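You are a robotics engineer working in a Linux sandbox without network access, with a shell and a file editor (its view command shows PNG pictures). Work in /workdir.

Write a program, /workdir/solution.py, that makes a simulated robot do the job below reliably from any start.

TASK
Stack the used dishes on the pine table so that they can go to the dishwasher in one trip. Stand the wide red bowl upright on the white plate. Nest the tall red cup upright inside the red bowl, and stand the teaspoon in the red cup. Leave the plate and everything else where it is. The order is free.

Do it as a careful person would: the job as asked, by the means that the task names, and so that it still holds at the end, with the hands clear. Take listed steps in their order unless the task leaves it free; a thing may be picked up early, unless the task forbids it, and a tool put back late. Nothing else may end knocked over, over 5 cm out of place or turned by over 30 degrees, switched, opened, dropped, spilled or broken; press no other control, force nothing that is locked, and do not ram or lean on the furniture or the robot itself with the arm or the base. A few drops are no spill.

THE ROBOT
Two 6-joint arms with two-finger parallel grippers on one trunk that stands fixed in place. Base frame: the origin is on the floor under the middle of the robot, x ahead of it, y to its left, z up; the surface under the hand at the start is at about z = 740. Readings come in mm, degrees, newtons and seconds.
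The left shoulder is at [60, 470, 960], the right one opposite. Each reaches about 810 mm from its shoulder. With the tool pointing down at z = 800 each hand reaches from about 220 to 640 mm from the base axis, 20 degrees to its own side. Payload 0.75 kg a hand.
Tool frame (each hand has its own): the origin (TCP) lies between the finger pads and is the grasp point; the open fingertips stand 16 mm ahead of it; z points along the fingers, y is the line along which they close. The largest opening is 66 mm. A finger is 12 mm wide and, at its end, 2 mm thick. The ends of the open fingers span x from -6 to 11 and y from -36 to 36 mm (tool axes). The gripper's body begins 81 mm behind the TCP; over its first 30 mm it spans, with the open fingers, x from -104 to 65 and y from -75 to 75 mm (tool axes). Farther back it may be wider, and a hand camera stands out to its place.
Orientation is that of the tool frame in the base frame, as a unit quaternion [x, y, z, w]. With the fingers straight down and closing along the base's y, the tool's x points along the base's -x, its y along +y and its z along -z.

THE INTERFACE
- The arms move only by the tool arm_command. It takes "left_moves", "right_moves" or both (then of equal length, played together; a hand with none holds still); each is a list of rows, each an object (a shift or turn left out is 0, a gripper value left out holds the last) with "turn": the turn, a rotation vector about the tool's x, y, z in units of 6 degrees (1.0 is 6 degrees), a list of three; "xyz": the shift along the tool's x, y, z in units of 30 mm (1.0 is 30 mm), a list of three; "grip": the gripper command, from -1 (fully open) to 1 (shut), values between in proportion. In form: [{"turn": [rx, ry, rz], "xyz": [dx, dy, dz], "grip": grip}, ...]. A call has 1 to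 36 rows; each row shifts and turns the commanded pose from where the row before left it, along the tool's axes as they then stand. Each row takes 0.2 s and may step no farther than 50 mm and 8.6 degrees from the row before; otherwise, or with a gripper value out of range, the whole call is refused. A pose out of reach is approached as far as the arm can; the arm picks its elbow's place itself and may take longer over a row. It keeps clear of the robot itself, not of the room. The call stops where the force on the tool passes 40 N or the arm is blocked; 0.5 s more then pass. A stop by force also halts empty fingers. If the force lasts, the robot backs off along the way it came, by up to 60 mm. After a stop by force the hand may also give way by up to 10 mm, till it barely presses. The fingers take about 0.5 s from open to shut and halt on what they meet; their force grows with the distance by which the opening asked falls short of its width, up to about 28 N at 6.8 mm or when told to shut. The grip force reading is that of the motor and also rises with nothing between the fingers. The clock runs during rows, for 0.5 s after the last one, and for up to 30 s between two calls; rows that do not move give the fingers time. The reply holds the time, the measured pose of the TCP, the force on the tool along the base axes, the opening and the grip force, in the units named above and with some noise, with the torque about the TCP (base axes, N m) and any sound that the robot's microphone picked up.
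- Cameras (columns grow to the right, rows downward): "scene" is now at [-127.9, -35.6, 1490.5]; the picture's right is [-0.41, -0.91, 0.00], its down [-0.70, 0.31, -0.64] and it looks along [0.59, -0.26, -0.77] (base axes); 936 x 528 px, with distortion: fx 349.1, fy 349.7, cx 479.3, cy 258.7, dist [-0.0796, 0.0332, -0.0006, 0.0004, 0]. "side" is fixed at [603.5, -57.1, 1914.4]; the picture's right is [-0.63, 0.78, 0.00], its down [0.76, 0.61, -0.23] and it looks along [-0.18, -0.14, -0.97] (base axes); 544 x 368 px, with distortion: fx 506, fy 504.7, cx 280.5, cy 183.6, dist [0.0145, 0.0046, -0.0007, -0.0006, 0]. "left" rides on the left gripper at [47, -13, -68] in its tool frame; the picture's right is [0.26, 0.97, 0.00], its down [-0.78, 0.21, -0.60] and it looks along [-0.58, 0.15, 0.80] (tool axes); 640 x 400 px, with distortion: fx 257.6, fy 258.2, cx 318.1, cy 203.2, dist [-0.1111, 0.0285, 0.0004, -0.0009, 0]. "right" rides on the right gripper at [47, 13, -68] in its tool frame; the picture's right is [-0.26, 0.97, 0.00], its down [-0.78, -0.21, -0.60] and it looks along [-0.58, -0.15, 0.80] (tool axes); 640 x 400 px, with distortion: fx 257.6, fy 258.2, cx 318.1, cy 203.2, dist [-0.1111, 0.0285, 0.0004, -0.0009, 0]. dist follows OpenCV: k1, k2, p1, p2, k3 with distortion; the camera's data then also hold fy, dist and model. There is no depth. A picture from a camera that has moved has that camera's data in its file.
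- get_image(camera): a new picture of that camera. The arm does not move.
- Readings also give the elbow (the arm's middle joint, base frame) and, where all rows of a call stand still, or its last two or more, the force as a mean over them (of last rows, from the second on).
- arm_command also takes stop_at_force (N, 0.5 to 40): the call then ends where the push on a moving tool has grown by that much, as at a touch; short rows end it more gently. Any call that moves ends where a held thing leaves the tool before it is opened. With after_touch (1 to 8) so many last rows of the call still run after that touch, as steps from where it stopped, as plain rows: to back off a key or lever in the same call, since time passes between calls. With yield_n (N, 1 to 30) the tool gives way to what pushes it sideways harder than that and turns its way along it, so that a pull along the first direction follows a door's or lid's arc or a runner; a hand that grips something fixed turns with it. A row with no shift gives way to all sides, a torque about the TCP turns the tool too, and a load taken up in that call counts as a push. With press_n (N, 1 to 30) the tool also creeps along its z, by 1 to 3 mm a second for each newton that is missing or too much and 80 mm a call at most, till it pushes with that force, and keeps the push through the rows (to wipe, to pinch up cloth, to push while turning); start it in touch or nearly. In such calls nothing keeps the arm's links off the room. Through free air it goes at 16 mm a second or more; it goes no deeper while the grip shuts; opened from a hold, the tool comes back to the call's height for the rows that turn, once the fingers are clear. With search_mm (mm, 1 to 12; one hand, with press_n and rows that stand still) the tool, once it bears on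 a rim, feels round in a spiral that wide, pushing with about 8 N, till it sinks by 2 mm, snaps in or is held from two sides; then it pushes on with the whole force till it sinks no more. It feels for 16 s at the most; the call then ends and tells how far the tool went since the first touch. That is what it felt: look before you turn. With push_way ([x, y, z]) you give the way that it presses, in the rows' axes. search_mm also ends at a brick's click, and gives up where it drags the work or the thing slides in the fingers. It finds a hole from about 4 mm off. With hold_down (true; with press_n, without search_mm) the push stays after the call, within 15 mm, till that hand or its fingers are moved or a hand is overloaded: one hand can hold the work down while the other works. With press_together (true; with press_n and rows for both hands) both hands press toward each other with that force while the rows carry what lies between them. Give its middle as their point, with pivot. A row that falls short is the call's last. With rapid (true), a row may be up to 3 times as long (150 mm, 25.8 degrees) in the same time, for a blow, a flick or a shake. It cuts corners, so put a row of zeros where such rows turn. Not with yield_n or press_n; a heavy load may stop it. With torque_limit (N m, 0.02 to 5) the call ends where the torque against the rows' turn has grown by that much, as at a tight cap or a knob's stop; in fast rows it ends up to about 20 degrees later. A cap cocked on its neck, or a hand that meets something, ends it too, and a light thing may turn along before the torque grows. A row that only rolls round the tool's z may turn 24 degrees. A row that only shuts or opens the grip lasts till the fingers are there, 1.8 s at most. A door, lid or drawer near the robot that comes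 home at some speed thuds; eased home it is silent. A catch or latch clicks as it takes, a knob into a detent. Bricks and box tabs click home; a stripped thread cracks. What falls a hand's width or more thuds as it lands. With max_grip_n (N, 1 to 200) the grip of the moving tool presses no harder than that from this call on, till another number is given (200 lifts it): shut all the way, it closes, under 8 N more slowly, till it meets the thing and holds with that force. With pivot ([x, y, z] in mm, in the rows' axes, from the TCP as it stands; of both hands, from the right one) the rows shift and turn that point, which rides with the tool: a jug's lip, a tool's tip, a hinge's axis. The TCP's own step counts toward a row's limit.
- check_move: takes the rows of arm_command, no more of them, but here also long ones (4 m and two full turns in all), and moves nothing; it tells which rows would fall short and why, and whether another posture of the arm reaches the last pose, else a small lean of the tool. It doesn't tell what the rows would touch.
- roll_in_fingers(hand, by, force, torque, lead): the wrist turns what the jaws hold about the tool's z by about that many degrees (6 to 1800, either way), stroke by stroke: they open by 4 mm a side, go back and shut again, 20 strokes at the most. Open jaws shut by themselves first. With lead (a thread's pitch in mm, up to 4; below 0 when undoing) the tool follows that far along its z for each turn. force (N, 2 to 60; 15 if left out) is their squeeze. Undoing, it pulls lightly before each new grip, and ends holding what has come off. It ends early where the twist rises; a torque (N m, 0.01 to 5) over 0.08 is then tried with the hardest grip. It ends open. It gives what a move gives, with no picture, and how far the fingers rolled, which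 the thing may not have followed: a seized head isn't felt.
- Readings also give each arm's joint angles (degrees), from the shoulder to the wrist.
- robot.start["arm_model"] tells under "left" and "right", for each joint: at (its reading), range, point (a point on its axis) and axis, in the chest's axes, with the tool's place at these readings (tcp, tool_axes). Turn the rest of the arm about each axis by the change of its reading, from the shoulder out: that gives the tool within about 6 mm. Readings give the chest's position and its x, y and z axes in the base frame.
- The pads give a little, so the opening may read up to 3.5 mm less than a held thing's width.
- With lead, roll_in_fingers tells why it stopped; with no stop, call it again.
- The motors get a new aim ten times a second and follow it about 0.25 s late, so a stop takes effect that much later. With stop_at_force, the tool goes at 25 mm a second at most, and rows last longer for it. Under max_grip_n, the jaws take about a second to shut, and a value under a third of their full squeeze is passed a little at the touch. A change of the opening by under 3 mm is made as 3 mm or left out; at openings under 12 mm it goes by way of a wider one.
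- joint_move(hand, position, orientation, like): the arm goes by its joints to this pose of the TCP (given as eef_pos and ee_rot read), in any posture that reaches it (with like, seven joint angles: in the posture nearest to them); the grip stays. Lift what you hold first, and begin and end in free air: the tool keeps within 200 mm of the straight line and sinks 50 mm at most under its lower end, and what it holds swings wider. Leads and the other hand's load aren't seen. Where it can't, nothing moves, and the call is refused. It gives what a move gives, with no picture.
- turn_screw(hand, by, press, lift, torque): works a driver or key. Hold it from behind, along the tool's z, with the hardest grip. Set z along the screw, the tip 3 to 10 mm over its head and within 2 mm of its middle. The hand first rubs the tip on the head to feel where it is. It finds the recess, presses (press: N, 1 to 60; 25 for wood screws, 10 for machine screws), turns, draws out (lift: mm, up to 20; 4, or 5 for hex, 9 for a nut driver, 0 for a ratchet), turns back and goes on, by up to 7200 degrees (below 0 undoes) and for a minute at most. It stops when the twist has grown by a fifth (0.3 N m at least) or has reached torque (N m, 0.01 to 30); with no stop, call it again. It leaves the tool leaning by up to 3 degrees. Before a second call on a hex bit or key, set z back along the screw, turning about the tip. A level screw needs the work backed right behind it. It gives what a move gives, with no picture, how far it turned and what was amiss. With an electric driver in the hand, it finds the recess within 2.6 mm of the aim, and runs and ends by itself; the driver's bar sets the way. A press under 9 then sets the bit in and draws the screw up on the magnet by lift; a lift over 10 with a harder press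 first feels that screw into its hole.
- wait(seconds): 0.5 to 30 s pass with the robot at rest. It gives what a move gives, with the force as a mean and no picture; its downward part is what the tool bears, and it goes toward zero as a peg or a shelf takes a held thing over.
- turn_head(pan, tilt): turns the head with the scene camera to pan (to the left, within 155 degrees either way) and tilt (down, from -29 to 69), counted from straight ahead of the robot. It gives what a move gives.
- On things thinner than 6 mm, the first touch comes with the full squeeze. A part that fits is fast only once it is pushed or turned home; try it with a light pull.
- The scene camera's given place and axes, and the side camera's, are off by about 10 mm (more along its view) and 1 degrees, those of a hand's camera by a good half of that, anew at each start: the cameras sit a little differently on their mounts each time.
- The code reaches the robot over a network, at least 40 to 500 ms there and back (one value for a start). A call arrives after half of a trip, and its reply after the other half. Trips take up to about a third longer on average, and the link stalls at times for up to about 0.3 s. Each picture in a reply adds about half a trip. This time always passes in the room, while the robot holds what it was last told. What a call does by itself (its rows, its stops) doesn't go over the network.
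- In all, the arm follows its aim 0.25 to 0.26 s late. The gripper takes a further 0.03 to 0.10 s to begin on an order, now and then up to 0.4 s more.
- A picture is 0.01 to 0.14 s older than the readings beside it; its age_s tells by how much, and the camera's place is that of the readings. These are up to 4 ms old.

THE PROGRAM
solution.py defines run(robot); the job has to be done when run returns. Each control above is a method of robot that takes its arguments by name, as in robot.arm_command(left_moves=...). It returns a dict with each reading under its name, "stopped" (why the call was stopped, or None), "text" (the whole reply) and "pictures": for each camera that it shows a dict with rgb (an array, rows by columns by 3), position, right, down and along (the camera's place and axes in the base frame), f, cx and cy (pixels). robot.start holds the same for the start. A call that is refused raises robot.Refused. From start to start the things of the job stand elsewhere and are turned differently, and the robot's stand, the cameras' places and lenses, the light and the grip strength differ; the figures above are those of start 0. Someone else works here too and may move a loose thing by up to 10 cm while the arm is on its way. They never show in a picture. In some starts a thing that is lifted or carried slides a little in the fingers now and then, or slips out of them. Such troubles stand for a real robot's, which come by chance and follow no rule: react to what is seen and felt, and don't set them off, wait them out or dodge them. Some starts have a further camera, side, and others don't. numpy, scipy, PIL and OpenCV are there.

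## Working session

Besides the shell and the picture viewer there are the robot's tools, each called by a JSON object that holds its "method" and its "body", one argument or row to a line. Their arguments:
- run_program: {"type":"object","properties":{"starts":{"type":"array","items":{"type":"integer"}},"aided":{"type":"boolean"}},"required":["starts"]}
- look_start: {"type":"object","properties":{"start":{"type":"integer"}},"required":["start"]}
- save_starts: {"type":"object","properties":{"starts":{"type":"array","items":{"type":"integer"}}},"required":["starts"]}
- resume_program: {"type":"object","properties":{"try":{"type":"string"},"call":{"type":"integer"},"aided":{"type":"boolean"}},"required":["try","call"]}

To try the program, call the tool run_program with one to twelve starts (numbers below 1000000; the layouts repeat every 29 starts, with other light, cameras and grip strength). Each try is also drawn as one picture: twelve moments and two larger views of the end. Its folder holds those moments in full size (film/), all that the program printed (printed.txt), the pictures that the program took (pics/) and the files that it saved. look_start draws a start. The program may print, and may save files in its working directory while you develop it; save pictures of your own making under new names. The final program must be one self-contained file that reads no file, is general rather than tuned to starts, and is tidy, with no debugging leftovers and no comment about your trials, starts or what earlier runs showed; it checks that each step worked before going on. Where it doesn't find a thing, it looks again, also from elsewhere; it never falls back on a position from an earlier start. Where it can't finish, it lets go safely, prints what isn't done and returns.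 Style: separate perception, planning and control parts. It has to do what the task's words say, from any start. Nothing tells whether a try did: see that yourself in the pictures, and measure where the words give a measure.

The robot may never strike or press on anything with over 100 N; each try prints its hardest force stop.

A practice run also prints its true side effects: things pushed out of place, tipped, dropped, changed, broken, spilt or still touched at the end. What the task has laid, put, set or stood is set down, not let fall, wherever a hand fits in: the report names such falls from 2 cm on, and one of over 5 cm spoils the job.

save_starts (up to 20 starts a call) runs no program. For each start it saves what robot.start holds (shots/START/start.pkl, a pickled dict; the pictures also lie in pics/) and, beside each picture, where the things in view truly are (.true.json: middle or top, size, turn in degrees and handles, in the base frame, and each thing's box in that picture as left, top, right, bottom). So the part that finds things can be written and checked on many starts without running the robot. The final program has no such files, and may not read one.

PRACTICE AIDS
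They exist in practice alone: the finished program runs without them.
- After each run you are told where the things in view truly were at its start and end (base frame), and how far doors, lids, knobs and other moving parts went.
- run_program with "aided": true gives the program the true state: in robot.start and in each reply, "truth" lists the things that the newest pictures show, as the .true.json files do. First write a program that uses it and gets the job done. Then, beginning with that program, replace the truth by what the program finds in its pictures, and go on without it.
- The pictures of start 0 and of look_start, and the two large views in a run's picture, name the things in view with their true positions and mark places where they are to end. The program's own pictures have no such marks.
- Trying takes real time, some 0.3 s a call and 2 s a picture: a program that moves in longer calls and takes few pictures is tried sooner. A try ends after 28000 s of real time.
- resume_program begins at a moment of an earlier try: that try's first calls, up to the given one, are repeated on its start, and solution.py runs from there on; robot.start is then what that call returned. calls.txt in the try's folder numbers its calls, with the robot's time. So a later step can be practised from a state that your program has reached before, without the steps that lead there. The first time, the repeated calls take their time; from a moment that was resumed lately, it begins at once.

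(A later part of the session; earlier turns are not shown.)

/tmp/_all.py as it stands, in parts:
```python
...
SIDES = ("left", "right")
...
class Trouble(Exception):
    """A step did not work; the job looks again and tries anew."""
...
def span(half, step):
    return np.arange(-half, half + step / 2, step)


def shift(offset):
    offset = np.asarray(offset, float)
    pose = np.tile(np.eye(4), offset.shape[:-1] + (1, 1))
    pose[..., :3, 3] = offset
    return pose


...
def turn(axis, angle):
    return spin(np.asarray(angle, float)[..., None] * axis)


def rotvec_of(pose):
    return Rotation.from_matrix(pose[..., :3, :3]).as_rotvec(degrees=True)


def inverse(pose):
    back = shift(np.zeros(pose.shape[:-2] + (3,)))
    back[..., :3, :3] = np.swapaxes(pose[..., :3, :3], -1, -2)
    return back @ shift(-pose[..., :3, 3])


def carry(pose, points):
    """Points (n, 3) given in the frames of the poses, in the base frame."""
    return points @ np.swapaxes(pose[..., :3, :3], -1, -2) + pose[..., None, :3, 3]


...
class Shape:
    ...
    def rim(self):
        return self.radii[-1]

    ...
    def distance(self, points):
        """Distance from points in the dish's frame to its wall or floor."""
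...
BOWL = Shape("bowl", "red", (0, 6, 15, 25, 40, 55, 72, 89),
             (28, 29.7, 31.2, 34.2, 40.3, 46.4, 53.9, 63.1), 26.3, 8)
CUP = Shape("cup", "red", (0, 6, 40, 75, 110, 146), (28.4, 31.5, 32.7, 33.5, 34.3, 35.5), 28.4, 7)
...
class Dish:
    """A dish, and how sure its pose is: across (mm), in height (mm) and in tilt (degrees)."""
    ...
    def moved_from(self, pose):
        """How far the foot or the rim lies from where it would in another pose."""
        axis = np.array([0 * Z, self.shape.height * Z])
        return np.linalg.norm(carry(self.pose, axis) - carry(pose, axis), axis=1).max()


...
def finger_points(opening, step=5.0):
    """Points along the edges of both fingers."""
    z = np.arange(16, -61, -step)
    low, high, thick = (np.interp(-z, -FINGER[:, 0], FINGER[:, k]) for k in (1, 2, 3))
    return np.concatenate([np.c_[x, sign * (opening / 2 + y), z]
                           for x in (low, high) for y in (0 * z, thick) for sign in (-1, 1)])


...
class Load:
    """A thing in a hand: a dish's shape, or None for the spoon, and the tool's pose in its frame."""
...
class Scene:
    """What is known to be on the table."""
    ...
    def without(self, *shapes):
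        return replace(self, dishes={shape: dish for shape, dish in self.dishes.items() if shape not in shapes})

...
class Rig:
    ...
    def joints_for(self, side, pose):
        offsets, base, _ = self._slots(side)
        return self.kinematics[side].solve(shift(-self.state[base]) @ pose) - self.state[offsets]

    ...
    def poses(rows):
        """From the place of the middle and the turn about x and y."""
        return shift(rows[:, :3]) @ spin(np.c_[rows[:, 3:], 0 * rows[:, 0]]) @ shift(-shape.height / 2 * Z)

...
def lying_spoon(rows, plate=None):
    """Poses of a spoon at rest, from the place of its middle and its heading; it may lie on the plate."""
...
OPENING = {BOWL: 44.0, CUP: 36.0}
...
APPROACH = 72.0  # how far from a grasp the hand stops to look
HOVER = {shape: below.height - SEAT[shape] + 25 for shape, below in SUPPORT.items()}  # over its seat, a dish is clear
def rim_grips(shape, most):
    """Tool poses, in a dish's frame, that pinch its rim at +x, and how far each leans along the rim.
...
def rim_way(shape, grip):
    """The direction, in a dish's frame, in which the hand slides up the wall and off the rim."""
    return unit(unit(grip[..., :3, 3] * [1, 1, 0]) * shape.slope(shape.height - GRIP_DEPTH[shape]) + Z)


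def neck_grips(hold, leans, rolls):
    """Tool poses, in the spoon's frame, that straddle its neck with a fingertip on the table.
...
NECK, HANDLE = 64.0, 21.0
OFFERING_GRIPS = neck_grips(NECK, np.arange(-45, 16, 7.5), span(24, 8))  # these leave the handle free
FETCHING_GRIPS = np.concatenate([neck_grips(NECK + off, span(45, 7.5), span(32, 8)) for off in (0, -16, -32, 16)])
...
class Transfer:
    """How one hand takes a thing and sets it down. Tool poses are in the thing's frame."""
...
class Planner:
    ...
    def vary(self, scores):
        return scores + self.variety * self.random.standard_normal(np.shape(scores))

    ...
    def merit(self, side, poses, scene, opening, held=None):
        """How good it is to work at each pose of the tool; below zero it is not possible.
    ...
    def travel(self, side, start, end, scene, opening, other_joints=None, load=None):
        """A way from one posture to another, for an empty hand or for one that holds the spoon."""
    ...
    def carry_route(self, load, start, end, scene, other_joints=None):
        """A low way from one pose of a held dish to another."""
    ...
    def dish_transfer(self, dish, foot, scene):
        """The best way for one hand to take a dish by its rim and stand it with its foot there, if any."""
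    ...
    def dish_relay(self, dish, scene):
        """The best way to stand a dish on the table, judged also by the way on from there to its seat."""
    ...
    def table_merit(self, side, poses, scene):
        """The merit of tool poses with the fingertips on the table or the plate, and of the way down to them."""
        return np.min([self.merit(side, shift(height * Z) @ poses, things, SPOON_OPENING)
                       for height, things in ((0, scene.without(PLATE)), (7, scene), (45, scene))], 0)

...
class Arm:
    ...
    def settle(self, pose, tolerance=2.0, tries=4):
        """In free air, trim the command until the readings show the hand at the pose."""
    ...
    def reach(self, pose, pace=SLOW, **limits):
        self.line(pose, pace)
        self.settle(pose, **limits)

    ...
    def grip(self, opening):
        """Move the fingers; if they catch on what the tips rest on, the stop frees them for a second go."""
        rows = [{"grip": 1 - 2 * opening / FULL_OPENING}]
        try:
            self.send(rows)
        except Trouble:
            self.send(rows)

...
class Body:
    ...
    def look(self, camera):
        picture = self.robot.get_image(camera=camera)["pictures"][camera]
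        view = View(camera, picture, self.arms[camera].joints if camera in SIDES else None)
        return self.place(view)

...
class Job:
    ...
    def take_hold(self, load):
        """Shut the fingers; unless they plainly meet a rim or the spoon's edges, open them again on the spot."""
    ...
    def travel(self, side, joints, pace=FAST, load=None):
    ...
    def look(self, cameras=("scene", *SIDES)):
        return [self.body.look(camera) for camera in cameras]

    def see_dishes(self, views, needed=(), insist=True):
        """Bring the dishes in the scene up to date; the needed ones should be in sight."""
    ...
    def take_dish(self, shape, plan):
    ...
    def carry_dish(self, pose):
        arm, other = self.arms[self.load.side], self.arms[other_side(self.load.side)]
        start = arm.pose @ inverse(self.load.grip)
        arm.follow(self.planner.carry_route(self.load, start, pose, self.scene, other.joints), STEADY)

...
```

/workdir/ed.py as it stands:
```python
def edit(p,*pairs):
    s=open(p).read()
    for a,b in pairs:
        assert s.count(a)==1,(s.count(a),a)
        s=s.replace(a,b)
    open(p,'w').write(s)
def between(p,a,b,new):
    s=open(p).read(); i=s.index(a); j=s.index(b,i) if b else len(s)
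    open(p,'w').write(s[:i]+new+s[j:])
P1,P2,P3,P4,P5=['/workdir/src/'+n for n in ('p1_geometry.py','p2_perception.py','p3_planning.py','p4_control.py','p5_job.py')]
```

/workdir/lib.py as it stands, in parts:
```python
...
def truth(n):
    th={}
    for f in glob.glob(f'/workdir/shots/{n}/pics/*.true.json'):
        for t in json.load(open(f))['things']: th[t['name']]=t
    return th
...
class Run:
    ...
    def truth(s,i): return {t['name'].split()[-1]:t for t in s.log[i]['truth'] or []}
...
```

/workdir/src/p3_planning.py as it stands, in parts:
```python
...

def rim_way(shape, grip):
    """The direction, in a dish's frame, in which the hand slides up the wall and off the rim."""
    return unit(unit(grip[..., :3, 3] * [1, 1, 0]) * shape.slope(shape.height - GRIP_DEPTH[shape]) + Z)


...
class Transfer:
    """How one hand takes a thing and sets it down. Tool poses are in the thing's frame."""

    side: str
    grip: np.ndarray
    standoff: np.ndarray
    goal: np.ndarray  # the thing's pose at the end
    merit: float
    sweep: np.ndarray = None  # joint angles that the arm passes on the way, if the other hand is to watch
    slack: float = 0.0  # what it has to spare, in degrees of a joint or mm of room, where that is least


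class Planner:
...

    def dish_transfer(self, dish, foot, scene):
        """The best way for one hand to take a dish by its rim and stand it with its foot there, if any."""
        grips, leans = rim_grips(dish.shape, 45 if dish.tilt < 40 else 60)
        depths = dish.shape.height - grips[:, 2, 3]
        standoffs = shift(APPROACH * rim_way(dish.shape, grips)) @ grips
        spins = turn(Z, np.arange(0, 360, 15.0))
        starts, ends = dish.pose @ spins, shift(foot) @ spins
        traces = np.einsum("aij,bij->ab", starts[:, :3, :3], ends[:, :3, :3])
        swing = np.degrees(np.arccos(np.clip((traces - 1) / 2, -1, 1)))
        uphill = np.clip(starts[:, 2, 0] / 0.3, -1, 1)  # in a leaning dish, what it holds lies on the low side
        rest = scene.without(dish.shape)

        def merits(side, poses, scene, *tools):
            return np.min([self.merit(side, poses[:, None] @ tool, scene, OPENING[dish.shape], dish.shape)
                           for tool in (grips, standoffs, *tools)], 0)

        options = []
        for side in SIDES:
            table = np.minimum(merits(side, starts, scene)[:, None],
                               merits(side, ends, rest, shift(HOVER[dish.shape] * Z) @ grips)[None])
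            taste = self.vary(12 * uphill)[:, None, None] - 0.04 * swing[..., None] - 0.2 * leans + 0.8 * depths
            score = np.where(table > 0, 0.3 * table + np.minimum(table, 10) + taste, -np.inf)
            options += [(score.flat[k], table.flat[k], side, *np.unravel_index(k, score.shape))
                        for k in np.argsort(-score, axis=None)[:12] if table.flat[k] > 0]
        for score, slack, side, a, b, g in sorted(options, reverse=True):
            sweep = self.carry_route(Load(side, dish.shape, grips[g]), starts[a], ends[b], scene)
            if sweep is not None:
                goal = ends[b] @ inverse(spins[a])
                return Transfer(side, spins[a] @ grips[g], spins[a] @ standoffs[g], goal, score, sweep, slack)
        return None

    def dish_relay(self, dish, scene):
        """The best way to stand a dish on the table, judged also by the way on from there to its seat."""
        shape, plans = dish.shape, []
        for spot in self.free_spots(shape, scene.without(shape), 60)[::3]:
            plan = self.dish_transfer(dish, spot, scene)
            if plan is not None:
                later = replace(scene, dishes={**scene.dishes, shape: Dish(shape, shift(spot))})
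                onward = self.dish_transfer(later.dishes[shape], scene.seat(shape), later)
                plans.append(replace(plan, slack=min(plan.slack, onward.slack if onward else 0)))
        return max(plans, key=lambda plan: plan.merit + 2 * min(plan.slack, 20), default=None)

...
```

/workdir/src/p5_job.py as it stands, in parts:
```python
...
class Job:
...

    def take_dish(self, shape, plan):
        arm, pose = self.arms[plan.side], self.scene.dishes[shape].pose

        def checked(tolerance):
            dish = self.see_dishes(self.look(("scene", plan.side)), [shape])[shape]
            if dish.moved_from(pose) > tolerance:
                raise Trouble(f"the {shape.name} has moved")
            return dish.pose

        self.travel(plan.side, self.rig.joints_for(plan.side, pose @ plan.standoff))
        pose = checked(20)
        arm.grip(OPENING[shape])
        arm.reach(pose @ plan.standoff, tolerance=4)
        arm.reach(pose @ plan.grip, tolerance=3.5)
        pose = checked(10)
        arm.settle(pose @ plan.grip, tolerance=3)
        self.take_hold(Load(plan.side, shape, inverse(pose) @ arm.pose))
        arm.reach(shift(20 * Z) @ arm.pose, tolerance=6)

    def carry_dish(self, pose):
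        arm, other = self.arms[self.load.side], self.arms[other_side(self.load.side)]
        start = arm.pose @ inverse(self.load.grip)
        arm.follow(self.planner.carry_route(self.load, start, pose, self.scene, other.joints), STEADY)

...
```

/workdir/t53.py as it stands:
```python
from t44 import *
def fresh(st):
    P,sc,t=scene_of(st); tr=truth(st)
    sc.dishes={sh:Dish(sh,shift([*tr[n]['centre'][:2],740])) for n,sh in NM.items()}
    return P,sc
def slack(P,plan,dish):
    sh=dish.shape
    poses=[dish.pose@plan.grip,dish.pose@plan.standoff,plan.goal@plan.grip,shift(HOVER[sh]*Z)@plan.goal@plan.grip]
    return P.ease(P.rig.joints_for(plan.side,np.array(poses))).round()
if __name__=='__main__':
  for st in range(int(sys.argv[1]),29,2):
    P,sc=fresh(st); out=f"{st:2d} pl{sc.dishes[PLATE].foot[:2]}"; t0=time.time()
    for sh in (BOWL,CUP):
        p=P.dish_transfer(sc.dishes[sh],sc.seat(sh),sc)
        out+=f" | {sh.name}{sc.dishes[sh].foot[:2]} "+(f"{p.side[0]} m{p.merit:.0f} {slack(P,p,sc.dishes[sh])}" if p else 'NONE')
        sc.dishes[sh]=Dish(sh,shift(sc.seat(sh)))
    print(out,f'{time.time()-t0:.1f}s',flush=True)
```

View /workdir/v/a.png

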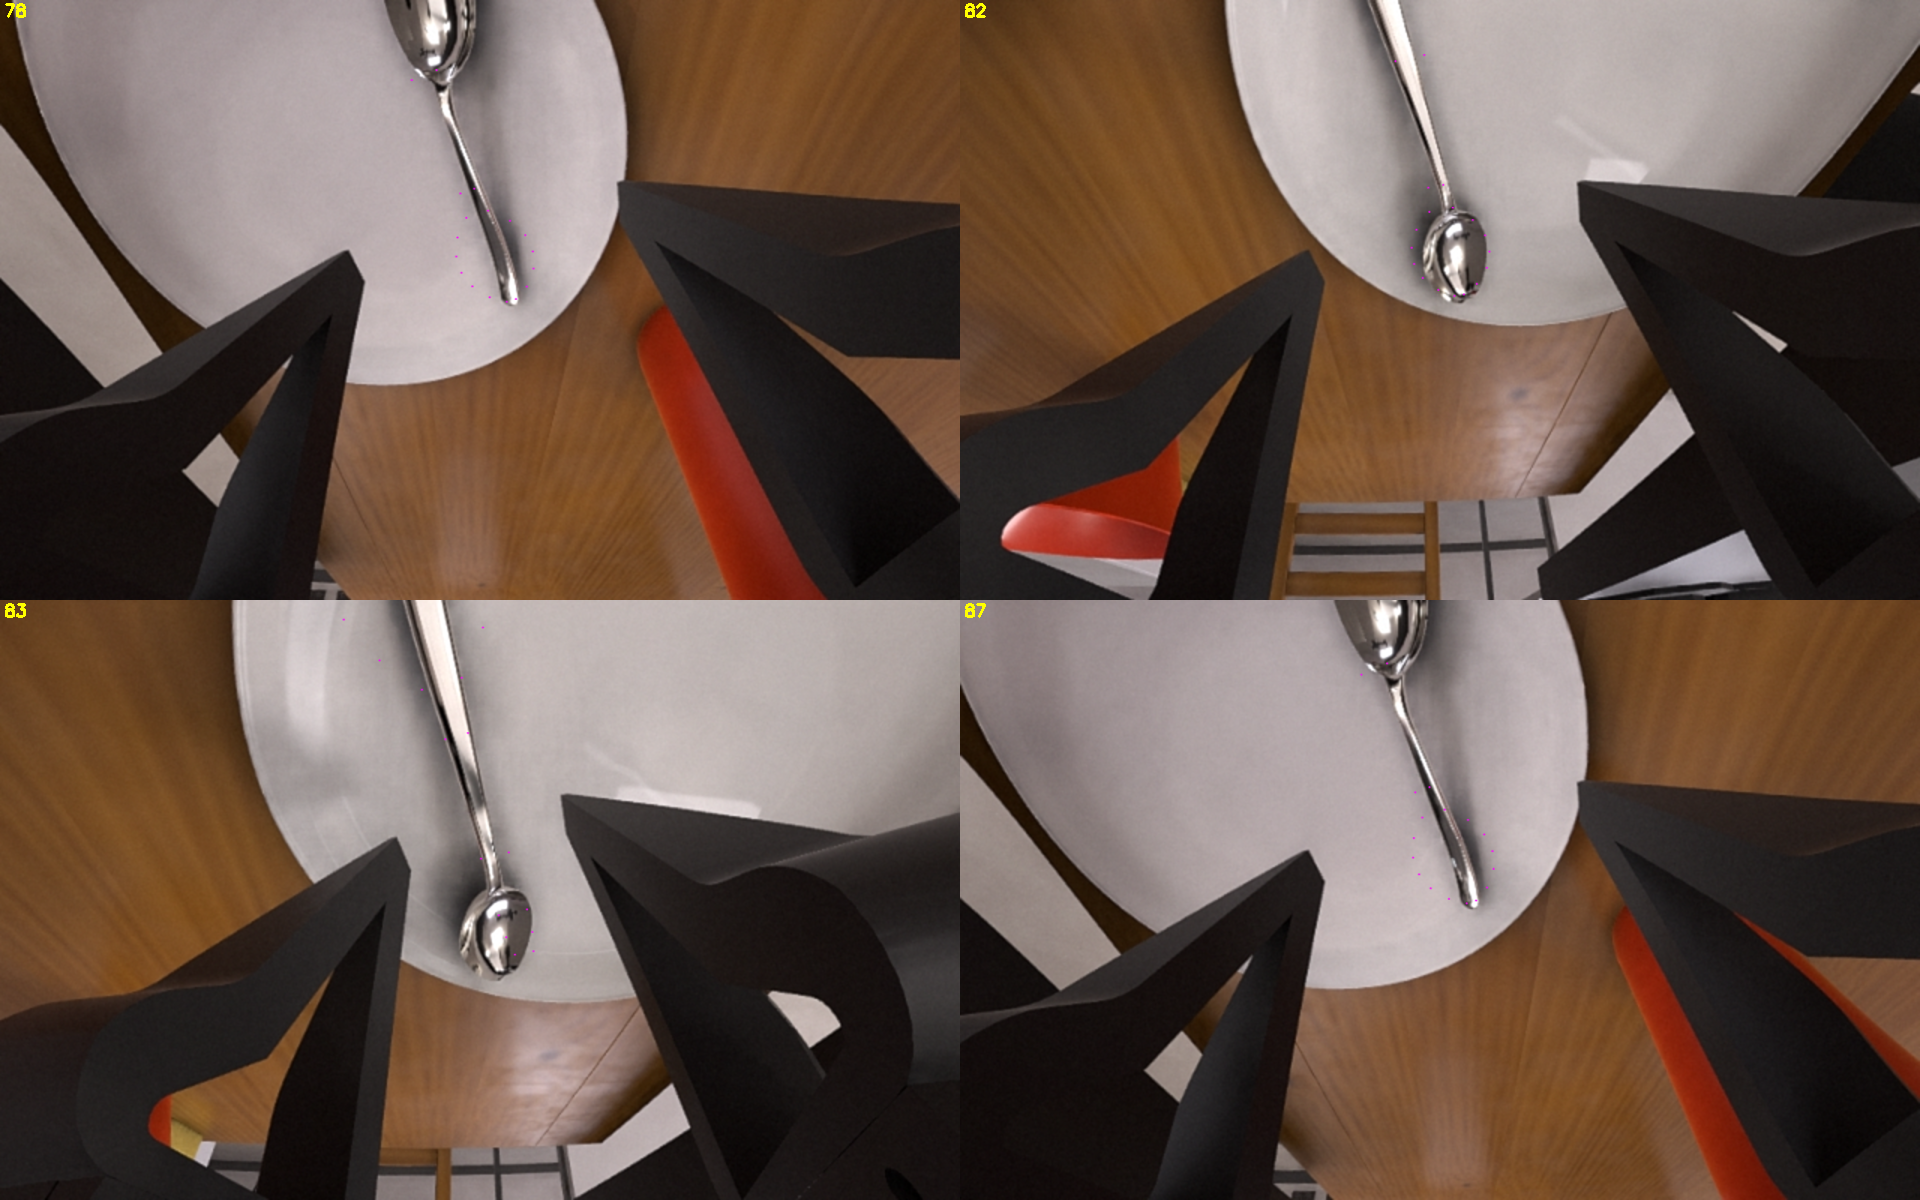

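{"method": "run_program", "body": {
  "starts": [139,140,141,142,143,144,145,146,149,151,162,165],
  "aided": true
}}

```text
start 139: the program ran to its end; ended at 223 s after 174 calls; force stops 0; side effects: none; picture: runs/038_start139/film.png
truly, at the start (base frame, mm): red bowl middle [682.0, 143.0, 785.0], turned 12.0 degrees; side plate middle [328.0, 15.0, 750.0], turned -80.0 degrees; red cup middle [526.0, -266.0, 813.0], turned 61.0 degrees; teaspoon middle [385.0, 245.0, 747.0], turned -103.0 degrees
truly, at the end (base frame, mm): red bowl middle [331.0, 11.0, 791.0], turned -8.0 degrees; side plate middle [328.0, 15.0, 750.0], turned -80.0 degrees; red cup middle [331.0, 11.0, 840.0], turned 68.0 degrees; teaspoon middle [318.0, 21.0, 839.0], turned 4.0 degrees
Done: the bowl is on the plate, the cup in the bowl and the spoon in the cup.

start 140: the program ran to its end; ended at 258 s after 176 calls; force stops 0; side effects: none; picture: runs/038_start140/film.png
truly, at the start (base frame, mm): red bowl middle [573.0, -15.0, 785.0], turned -145.0 degrees; side plate middle [330.0, -209.0, 750.0], turned 14.0 degrees; red cup middle [531.0, -254.0, 813.0], turned -170.0 degrees; teaspoon middle [349.0, 47.0, 747.0], turned -88.0 degrees
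truly, at the end (base frame, mm): red bowl middle [330.0, -207.0, 791.0], turned -101.0 degrees; side plate middle [330.0, -209.0, 750.0], turned 14.0 degrees; red cup middle [330.0, -207.0, 840.0], turned -172.0 degrees; teaspoon middle [323.0, -220.0, 839.0], turned 43.0 degrees
Trying again: the spoon does not lie as it seemed to
Done: the bowl is on the plate, the cup in the bowl and the spoon in the cup.

start 141: the program ran to its end; ended at 225 s after 186 calls; force stops 0; side effects: none; picture: runs/038_start141/film.png
truly, at the start (base frame, mm): red bowl middle [539.0, 102.0, 785.0], turned -172.0 degrees; side plate middle [312.0, -131.0, 750.0], turned -91.0 degrees; red cup middle [491.0, -141.0, 813.0], turned -30.0 degrees; teaspoon middle [322.0, 79.0, 747.0], turned 89.0 degrees
truly, at the end (base frame, mm): red bowl middle [318.0, -141.0, 791.0], turned -176.0 degrees; side plate middle [312.0, -131.0, 750.0], turned -91.0 degrees; red cup middle [318.0, -141.0, 840.0], turned -31.0 degrees; teaspoon middle [330.0, -147.0, 839.0], turned 142.0 degrees
Done: the bowl is on the plate, the cup in the bowl and the spoon in the cup.

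start 142: the program ran to its end; ended at 89 s after 67 calls; force stops 0; side effects: none; picture: runs/038_start142/film.png
truly, at the start (base frame, mm): red bowl middle [694.0, -168.0, 785.0], turned -7.0 degrees; side plate middle [429.0, -20.0, 750.0], turned -145.0 degrees; red cup middle [558.0, -289.0, 813.0], turned -6.0 degrees; teaspoon middle [670.0, 214.0, 747.0], turned 95.0 degrees
truly, at the end (base frame, mm): red bowl middle [762.0, -143.0, 785.0], turned -6.0 degrees; side plate middle [429.0, -20.0, 750.0], turned -145.0 degrees; red cup middle [558.0, -289.0, 813.0], turned -6.0 degrees; teaspoon middle [670.0, 214.0, 747.0], turned 95.0 degrees
Trying again: the bowl has moved
Trying again: no hand can take the bowl
Trying again: no hand can take the bowl
Trying again: no hand can take the bowl
Trying again: no hand can take the bowl
Trying again: no hand can take the bowl
Trying again: no hand can take the bowl
Trying again: no hand can take the bowl
Trying again: no hand can take the bowl
Trying again: no hand can take the bowl
Trying again: no hand can take the bowl
Trying again: no hand can take the bowl
Trying again: no hand can take the bowl
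Trying again: no hand can take the bowl
Not done: standing the bowl on the plate; nesting the cup upright in the bowl; standing the spoon in the cup.

start 143: the program ran to its end; ended at 204 s after 168 calls; force stops 0; side effects: none; picture: runs/038_start143/film.png
truly, at the start (base frame, mm): red bowl middle [593.0, -115.0, 785.0], turned -1.0 degrees; side plate middle [309.0, -184.0, 750.0], turned -90.0 degrees; red cup middle [442.0, -392.0, 813.0], turned 66.0 degrees; teaspoon middle [353.0, 57.0, 747.0], turned 59.0 degrees
truly, at the end (base frame, mm): red bowl middle [309.0, -184.0, 791.0], turned 41.0 degrees; side plate middle [309.0, -184.0, 750.0], turned -90.0 degrees; red cup middle [309.0, -185.0, 840.0], turned 67.0 degrees; teaspoon middle [298.0, -194.0, 839.0], turned 23.0 degrees
Done: the bowl is on the plate, the cup in the bowl and the spoon in the cup.

start 144: the program ran to its end; ended at 244 s after 172 calls; force stops 0; side effects: none; picture: runs/038_start144/film.png
truly, at the start (base frame, mm): red bowl middle [617.0, 172.0, 785.0], turned -137.0 degrees; side plate middle [312.0, 38.0, 750.0], turned 88.0 degrees; red cup middle [541.0, -93.0, 813.0], turned -37.0 degrees; teaspoon middle [272.0, 359.0, 747.0], turned -88.0 degrees
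truly, at the end (base frame, mm): red bowl middle [314.0, 36.0, 791.0], turned -180.0 degrees; side plate middle [312.0, 38.0, 750.0], turned 88.0 degrees; red cup middle [315.0, 37.0, 839.0], turned -32.0 degrees; teaspoon middle [324.0, 43.0, 838.0], turned -139.0 degrees
Done: the bowl is on the plate, the cup in the bowl and the spoon in the cup.

start 145: the program ran to its end; ended at 227 s after 180 calls; force stops 0; side effects: none; picture: runs/038_start145/film.png
truly, at the start (base frame, mm): red bowl middle [544.0, -100.0, 785.0], turned -105.0 degrees; side plate middle [333.0, -312.0, 750.0], turned -75.0 degrees; red cup middle [590.0, -322.0, 813.0], turned -136.0 degrees; teaspoon middle [269.0, -46.0, 747.0], turned -169.0 degrees
truly, at the end (base frame, mm): red bowl middle [337.0, -310.0, 791.0], turned -58.0 degrees; side plate middle [333.0, -312.0, 750.0], turned -75.0 degrees; red cup middle [336.0, -310.0, 840.0], turned -143.0 degrees; teaspoon middle [350.0, -312.0, 839.0], turned 173.0 degrees
Done: the bowl is on the plate, the cup in the bowl and the spoon in the cup.

start 146: the program ran to its end; ended at 263 s after 226 calls; force stops 0; side effects: none; picture: runs/038_start146/film.png
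truly, at the start (base frame, mm): red bowl middle [632.0, 217.0, 785.0], turned -43.0 degrees; side plate middle [328.0, 75.0, 750.0], turned 107.0 degrees; red cup middle [478.0, -157.0, 813.0], turned -155.0 degrees; teaspoon middle [297.0, 295.0, 747.0], turned 36.0 degrees
truly, at the end (base frame, mm): red bowl middle [330.0, 74.0, 791.0], turned -85.0 degrees; side plate middle [328.0, 75.0, 750.0], turned 107.0 degrees; red cup middle [329.0, 73.0, 840.0], turned -140.0 degrees; teaspoon middle [341.0, 68.0, 839.0], turned 145.0 degrees
Done: the bowl is on the plate, the cup in the bowl and the spoon in the cup.

start 149: the program ran to its end; ended at 309 s after 207 calls; force stops 0; side effects: none; picture: runs/038_start149/film.png
truly, at the start (base frame, mm): red bowl middle [489.0, 107.0, 785.0], turned 139.0 degrees; side plate middle [331.0, -159.0, 750.0], turned 99.0 degrees; red cup middle [629.0, -206.0, 813.0], turned 81.0 degrees; teaspoon middle [325.0, 164.0, 747.0], turned 133.0 degrees
truly, at the end (base frame, mm): red bowl middle [333.0, -162.0, 791.0], turned 138.0 degrees; side plate middle [331.0, -159.0, 750.0], turned 99.0 degrees; red cup middle [334.0, -163.0, 840.0], turned 87.0 degrees; teaspoon middle [330.0, -177.0, 838.0], turned 30.0 degrees
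Trying again: the left arm stopped: stopped in row 5 (left hand): the held thing left the tool; the commanded pose is now the measured one
Done: the bowl is on the plate, the cup in the bowl and the spoon in the cup.

start 151: the program ran to its end; ended at 284 s after 185 calls; force stops 0; side effects: none; picture: runs/038_start151/film.png
truly, at the start (base frame, mm): red bowl middle [540.0, 51.0, 785.0], turned -143.0 degrees; side plate middle [288.0, -202.0, 750.0], turned 105.0 degrees; red cup middle [485.0, -192.0, 813.0], turned -59.0 degrees; teaspoon middle [276.0, 181.0, 747.0], turned -159.0 degrees
truly, at the end (base frame, mm): red bowl middle [292.0, -209.0, 791.0], turned -142.0 degrees; side plate middle [288.0, -202.0, 750.0], turned 105.0 degrees; red cup middle [292.0, -209.0, 840.0], turned -55.0 degrees; teaspoon middle [276.0, -208.0, 838.0], turned -16.0 degrees
Done: the bowl is on the plate, the cup in the bowl and the spoon in the cup.

start 162: the program ran to its end; ended at 317 s after 211 calls; force stops 0; side effects: none; picture: runs/038_start162/film.png
truly, at the start (base frame, mm): red bowl middle [548.0, 65.0, 785.0], turned -91.0 degrees; side plate middle [324.0, -196.0, 750.0], turned -99.0 degrees; red cup middle [611.0, -190.0, 813.0], turned 166.0 degrees; teaspoon middle [312.0, 53.0, 747.0], turned -135.0 degrees
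truly, at the end (base frame, mm): red bowl middle [325.0, -199.0, 791.0], turned -91.0 degrees; side plate middle [324.0, -196.0, 750.0], turned -99.0 degrees; red cup middle [325.0, -199.0, 839.0], turned 167.0 degrees; teaspoon middle [332.0, -211.0, 839.0], turned 127.0 degrees
Trying again: the left arm stopped: stopped in row 5 (left hand): the held thing left the tool; the commanded pose is now the measured one
Done: the bowl is on the plate, the cup in the bowl and the spoon in the cup.

start 165: the program ran to its end; ended at 252 s after 182 calls; force stops 0; side effects: none; picture: runs/038_start165/film.png
truly, at the start (base frame, mm): red bowl middle [571.0, 42.0, 785.0], turned -9.0 degrees; side plate middle [370.0, 48.0, 750.0], turned 180.0 degrees; red cup middle [497.0, -130.0, 813.0], turned -37.0 degrees; teaspoon middle [294.0, 286.0, 747.0], turned 110.0 degrees
truly, at the end (base frame, mm): red bowl middle [372.0, 43.0, 791.0], turned -14.0 degrees; side plate middle [370.0, 48.0, 750.0], turned 180.0 degrees; red cup middle [372.0, 41.0, 839.0], turned -33.0 degrees; teaspoon middle [379.0, 29.0, 838.0], turned 112.0 degrees
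Done: the bowl is on the plate, the cup in the bowl and the spoon in the cup.
```

```bash
cd /workdir && cat > t57.py <<'E'
from t53 import *
P,sc=fresh(26); k=P.rig.kinematics['right']; print(k.upper,k.fore,k.hand,k.crank,k.shoulder,k.low,k.high)
for sh in (BOWL,CUP):
    g,l=rim_grips(sh,75); print(sh.name,'lean',l[:11],'depth',(sh.height-g[:11,2,3]).round(),'room',sh.distance(carry(g,finger_points(OPENING[sh],1.5))).min(-1)[:11])
    so=shift(APPROACH*rim_way(sh,g))@g
    for most in (45,60,75):
        row=[]
        for d in range(640,861,20):
            foot=k.shoulder*[1,1,0]+[d*np.cos(.45),d*np.sin(.45),740]; S=shift(foot)@turn(Z,np.arange(0,360,15.))
            m=np.min([P.merit('right',S[:,None]@t[l<=most],Scene({sh:Dish(sh,shift(foot))}),OPENING[sh],sh) for t in (g,so)],0)
            row.append(f"{d}:{m.max():.0f}")
        print('  ',most,' '.join(row))
for name,grips in (('offer',OFFERING_GRIPS),('fetch',FETCHING_GRIPS)):
  for rel in (0,45,90,135,180):
    row=[]
    for d in range(600,801,20):
        T=lying_spoon([*(k.shoulder[:2]+[d*np.cos(.45),d*np.sin(.45)]),np.degrees(.45)+rel])
        row.append(f"{d}:{P.table_merit('right',T@grips,Scene()).max():.0f}")
    print(name,rel,' '.join(row))
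print(sorted([(round(min(np.hypot(t['centre'][0]-60,abs(t['centre'][1])-470) for _ in [0])),st,n) for st in range(29) for n,t in truth(st).items() if n in ('red bowl','red cup','teaspoon')])[-22:])
E
python3 t57.py; for s in 140 149 162; do echo == $s; grep -B7 -A3 TROUBLE runs/038_start$s/out.txt | cut -c1-170; done
```

```text
305.89266091228797 299.99263324288484 199.80843325545598 11.224732729638985 [  60.1 -470.1  960. ] [-175. -104.    2. -175. -105. -175.] [175.  70. 178. 175. 126. 175.]
bowl lean [75. 60. 45. 30. 15.  0. 15. 30. 45. 60. 75.] depth [ 9.  1. 12. 14. 15. 16. 17. 18. 14.  5. 11.] room [-0.8  5.3  5.9 11.9 16.6 18.9 16.4 11.2  6.3  5.8 -0.6]
   45 640:22 660:20 680:17 700:14 720:11 740:7 760:2 780:-5 800:-99 820:-99 840:-99 860:-99
   60 640:22 660:20 680:17 700:14 720:11 740:7 760:3 780:-2 800:-10 820:-99 840:-99 860:-99
   75 640:22 660:20 680:17 700:14 720:11 740:7 760:3 780:-2 800:-10 820:-99 840:-99 860:-99
cup lean [75. 60. 45. 30. 15.  0. 15. 30. 45. 60. 75.] depth [-2. -7. -3.  6. 17. 22. 19. 10.  1. -1.  6.] room [-0.8  1.3  5.   5.4  5.8 10.1  5.2  5.1  6.4  0.8 -1. ]
   45 640:25 660:22 680:20 700:15 720:3 740:-99 760:-99 780:-99 800:-99 820:-99 840:-99 860:-99
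   60 640:25 660:22 680:20 700:17 720:13 740:9 760:2 780:-99 800:-99 820:-99 840:-99 860:-99
   75 640:25 660:22 680:20 700:17 720:13 740:9 760:3 780:-2 800:-15 820:-99 840:-99 860:-99
offer 0 600:10 620:5 640:-1 660:-8 680:-99 700:-99 720:-99 740:-99 760:-99 780:-99 800:-99
offer 45 600:16 620:14 640:10 660:6 680:0 700:-7 720:-99 740:-99 760:-99 780:-99 800:-99
offer 90 600:15 620:11 640:7 660:2 680:-5 700:-99 720:-99 740:-99 760:-99 780:-99 800:-99
offer 135 600:16 620:12 640:10 660:8 680:4 700:-1 720:-7 740:-18 760:-99 780:-99 800:-99
offer 180 600:15 620:11 640:10 660:7 680:4 700:-1 720:-6 740:-15 760:-99 780:-99 800:-99
fetch 0 600:19 620:17 640:15 660:12 680:10 700:7 720:4 740:0 760:-4 780:-12 800:-99
fetch 45 600:19 620:17 640:14 660:13 680:10 700:7 720:4 740:-0 760:-6 780:-15 800:-99
fetch 90 600:16 620:15 640:12 660:8 680:3 700:-3 720:-17 740:-99 760:-99 780:-99 800:-99
fetch 135 600:17 620:14 640:12 660:9 680:7 700:4 720:-1 740:-6 760:-16 780:-99 800:-99
fetch 180 600:16 620:14 640:12 660:9 680:6 700:3 720:-1 740:-7 760:-99 780:-99 800:-99
[(627, 4, 'red cup'), (632, 28, 'red bowl'), (634, 17, 'red bowl'), (636, 8, 'red bowl'), (637, 6, 'red bowl'), (640, 27, 'red bowl'), (644, 2, 'red bowl'), (655, 10, 'red bowl'), (662, 26, 'teaspoon'), (663, 13, 'red bowl'), (667, 20, 'red bowl'), (667, 22, 'red bowl'), (668, 15, 'red bowl'), (670, 14, 'red bowl'), (673, 3, 'red bowl'), (676, 11, 'red bowl'), (686, 24, 'red bowl'), (688, 19, 'red bowl'), (690, 12, 'red bowl'), (696, 7, 'red bowl'), (702, 26, 'red bowl'), (703, 23, 'red bowl')]
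== 140
[ 138.7] locate_spoon
[ 138.7] other_views
[ 138.7] move_spoon
[ 138.7] take_spoon
[ 148.3]       l pace36 at [350.1  51.7 811.6] off [ 2.4  1.1 10.6] 0.6deg F [-8.5, 13.0, 3.7] w 65.9
[ 148.3]    spoon ['l48'] 0.00 [354.   54.1 747. ] yaw -84 z 742 err[61.  27.1  0. ] T(-91.0, 13, [737.0, 758.0])
[ 148.3]    spoon ['l48'] 0.00 [347.8  48.6 747. ] yaw 93 z 742 err[54.8 21.6  0. ] T(-91.0, 13, [737.0, 758.0])
[ 148.3] TROUBLE the spoon does not lie as it seemed to
[ 148.3] PRINT Trying again: the spoon does not lie as it seemed to
[ 148.3] withdraw
[ 152.8]       l pace36 at [ 322.2  434.1 1092.8] off [ 3.3 -0.5 -0.8] 1.0deg F [10.1, 0.1, 4.8] w 65.9
== 149
[ 172.7]       l pace10 at [332.  158.6 764.9] off [ 0.  -0.2  0.9] 0.2deg F [-4.3, 6.0, 5.9] w 26.0
[ 175.1]    touch [332.9 157.5 757.3] [-5.6, 9.3, 13.4] tips 741.3
[ 176.3]       l pace4 at [332.7 157.8 757.3] off [ 0.7 -1.  -1.1] 0.2deg F [-3.7, 5.2, 3.7] w 26.0
[ 177.6]    left grip 0 -> 5.6 31.8 [332.3 157.5 757.3] F [1.7, -1.6, 4.6]
[ 179.5]       l pace10 at [328.4 162.3 785.4] off [ -3.9   4.8 -16.9] 1.7deg F [-0.7, 2.0, -10.1] w 5.6
[ 179.5] hand_over
[ 179.5] carry_spoon
[ 182.4] TROUBLE the left arm stopped: stopped in row 5 (left hand): the held thing left the tool; the commanded pose is now the measured one
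[ 182.4] PRINT Trying again: the left arm stopped: stopped in row 5 (left hand): the held thing left the tool; the commanded pose is now the measured one
[ 182.4] withdraw
[ 182.4] put_aside
== 162
[ 178.0]       l pace10 at [311.8  57.3 764.1] off [-1.3  1.4  0.1] 0.5deg F [-5.0, 8.7, 4.5] w 25.9
[ 180.4]    touch [312.1  56.7 757.8] [-5.6, 10.6, 8.8] tips 741.7
[ 181.7]       l pace4 at [311.9  57.  757.8] off [-1.2  1.2 -1.9] 0.5deg F [-5.5, 9.6, 1.7] w 25.9
[ 182.9]    left grip 0 -> 5.4 26.0 [311.9  57.  757.8] F [-2.6, 4.3, 2.9]
[ 184.7]       l pace10 at [307.8  62.4 785.4] off [ -4.2   5.3 -17.3] 1.9deg F [3.6, -4.1, -7.6] w 5.4
[ 184.7] hand_over
[ 184.7] carry_spoon
[ 187.2] TROUBLE the left arm stopped: stopped in row 5 (left hand): the held thing left the tool; the commanded pose is now the measured one
[ 187.2] PRINT Trying again: the left arm stopped: stopped in row 5 (left hand): the held thing left the tool; the commanded pose is now the measured one
[ 187.2] withdraw
[ 187.2] put_aside
```

```bash
cd /workdir && python3 - <<'E'
from ed import *
edit(P3,('''def rim_way(shape, grip):''','''def tipping(grips, angle):
    """How a dish turns, in its own frame, when a hand that slants outward by the angle shuts on its rim."""
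    return shift(grips[:, :3, 3]) @ turn(Y, angle) @ shift(-grips[:, :3, 3])


def rim_way(shape, grip):'''),
('''    slack: float = 0.0  # what it has to spare, in degrees of a joint or mm of room, where that is least
''','''    slack: float = 0.0  # what it has to spare, in degrees of a joint or mm of room, where that is least
    tipping: np.ndarray = None  # how a dish turns as the fingers shut
'''))
between(P3,"    def dish_transfer(self, dish, foot, scene):","    def dish_relay(",'''    def dish_transfer(self, dish, foot, scene):
        """The best way for one hand to take a dish by its rim and stand it with its foot there, if any.

        A dish that is too far for a grip in line with its wall is taken with the hand at a slant.
        """
        plans = (self._dish_transfer(dish, foot, scene, slant) for slant in (0, 15, 30))
        return next((plan for plan in plans if plan is not None), None)

    def _dish_transfer(self, dish, foot, scene, slant):
        shape = dish.shape
        grips, leans = rim_grips(shape, 15 if slant else 45 if dish.tilt < 40 else 60)
        depths, tippings = shape.height - grips[:, 2, 3], tipping(grips, slant)
        standoffs = shift(APPROACH * rim_way(shape, grips)) @ grips
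        spins = turn(Z, np.arange(0, 360, 15.0))
        starts, ends = dish.pose @ spins, shift(foot) @ spins
        traces = np.einsum("aij,bij->ab", starts[:, :3, :3], ends[:, :3, :3])
        swing = np.degrees(np.arccos(np.clip((traces - 1) / 2, -1, 1)))
        uphill = np.clip(starts[:, 2, 0] / 0.3, -1, 1)  # in a leaning dish, what it holds lies on the low side

        def merits(side, poses, scene, *tools):
            return np.min([self.merit(side, poses[:, None] @ tool, scene, OPENING[shape], shape) for tool in tools], 0)

        options = []
        for side in SIDES:
            taking = merits(side, starts, scene, tippings @ grips, tippings @ standoffs)
            setting = merits(side, ends, scene.without(shape), grips, standoffs, shift(HOVER[shape] * Z) @ grips)
            slack = np.minimum(taking[:, None], setting)
            taste = self.vary(12 * uphill)[:, None, None] - 0.04 * swing[..., None] - 0.2 * leans + 0.8 * depths
            score = np.where(slack > 0, 0.3 * slack + np.minimum(slack, 10) + taste, -np.inf)
            options += [(score.flat[k], slack.flat[k], side, *np.unravel_index(k, score.shape))
                        for k in np.argsort(-score, axis=None)[:12] if slack.flat[k] > 0]
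        for score, slack, side, a, b, g in sorted(options, reverse=True):
            sweep = self.carry_route(Load(side, shape, grips[g]), starts[a] @ tippings[g], ends[b], scene)
            if sweep is not None:
                spun, back = spins[a], inverse(spins[a])
                return Transfer(side, spun @ grips[g], spun @ standoffs[g], ends[b] @ back, score - slant,
                                sweep, slack, spun @ tippings[g] @ back)
        return None

''')
between(P5,"    def take_dish(self, shape, plan):","    def carry_dish(",'''    def take_dish(self, shape, plan):
        arm = self.arms[plan.side]

        def checked(tolerance):
            """The pose that the dish will take in the fingers, after another look."""
            before = self.scene.dishes[shape].pose
            dish = self.see_dishes(self.look(("scene", plan.side)), [shape])[shape]
            if dish.moved_from(before) > tolerance:
                raise Trouble(f"the {shape.name} has moved")
            return dish.pose @ plan.tipping

        standoff = self.scene.dishes[shape].pose @ plan.tipping @ plan.standoff
        self.travel(plan.side, self.rig.joints_for(plan.side, standoff))
        pose = checked(20)
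        arm.grip(OPENING[shape])
        arm.reach(pose @ plan.standoff, tolerance=4)
        arm.reach(pose @ plan.grip, tolerance=3.5)
        pose = checked(10)
        arm.settle(pose @ plan.grip, tolerance=3)
        self.take_hold(Load(plan.side, shape, inverse(pose) @ arm.pose))
        arm.reach(shift(20 * Z) @ arm.pose, tolerance=6)

''')
E
cat > t58.py <<'E'
from t53 import *
P,sc=fresh(26); k=P.rig.kinematics['right']
for sh,ds in ((BOWL,range(750,841,15)),(CUP,range(690,811,15))):
    row=[]
    for d in ds:
        foot=k.shoulder*[1,1,0]+[d*np.cos(.45),d*np.sin(.45),740]; s=Scene({sh:Dish(sh,shift(foot))})
        p=P.dish_transfer(s.dishes[sh],np.array([480,-200,740.]),s)
        if p:
            room=min(sh.distance(carry(p.tipping@shift(u*APPROACH*rim_way(sh,p.grip))@p.grip,finger_points(OPENING[sh],1.5))).min() for u in np.linspace(0,1,12))
            row.append(f"{d}: sl{np.linalg.norm(rotvec_of(p.tipping)):.0f} s{p.slack:.0f} dep{sh.height-p.grip[2,3]:.0f} room{room:.0f}")
        else: row.append(f"{d}:none")
    print(sh.name,' | '.join(row))
G=np.concatenate([neck_grips(NECK + off, span(67.5, 7.5), span(32, 8)) for off in (0, -16, -32, 16)])
for rel in (0,45,90,135,180):
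    print(rel,' '.join(f"{d}:{P.table_merit('right',lying_spoon([*(k.shoulder[:2]+[d*np.cos(.45),d*np.sin(.45)]),np.degrees(.45)+rel])@G,Scene()).max():.0f}" for d in range(680,801,20)))
E
python3 t58.py; (python3 t53.py 0 > /tmp/a0 & python3 t53.py 1 > /tmp/a1; wait); sort -n /tmp/a0 /tmp/a1 | head -5
```

```text
bowl 750: sl0 s2 dep18 room11 | 765: sl0 s1 dep14 room6 | 780: sl30 s2 dep16 room9 | 795:none | 810:none | 825:none | 840:none
cup 690: sl0 s17 dep1 room6 | 705: sl0 s11 dep1 room6 | 720: sl0 s3 dep1 room6 | 735:none | 750:none | 765:none | 780:none | 795:none | 810:none
0 680:10 700:7 720:4 740:0 760:-3 780:-7 800:-14
45 680:10 700:7 720:4 740:-0 760:-6 780:-15 800:-99
90 680:3 700:-3 720:-17 740:-99 760:-99 780:-99 800:-99
135 680:7 700:4 720:-1 740:-6 760:-16 780:-99 800:-99
180 680:6 700:3 720:-1 740:-5 760:-10 780:-17 800:-99
 0 pl[ 333. -312.] | bowl[ 544. -100.] r m28 [22. 31. 22. 23.] | cup[ 590. -322.] r m35 [24. 23. 24. 35.] 0.1s
 1 pl[328.  75.] | bowl[632. 217.] l m28 [24. 29. 31. 36.] | cup[ 478. -157.] r m22 [35. 41. 22.  7.] 0.2s
 2 pl[ 320. -115.] | bowl[ 587. -100.] r m25 [16. 26. 19. 23.] | cup[ 499. -239.] r m35 [31. 35. 45. 42.] 0.1s
 3 pl[287.   4.] | bowl[587.  52.] l m26 [15. 26. 17. 22.] | cup[ 497. -200.] r m35 [28. 30. 31. 26.] 0.1s
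 4 pl[ 331. -159.] | bowl[489. 107.] l m27 [16. 22. 16. 19.] | cup[ 629. -206.] r m21 [15.  7. 35. 46.] 0.1s
```

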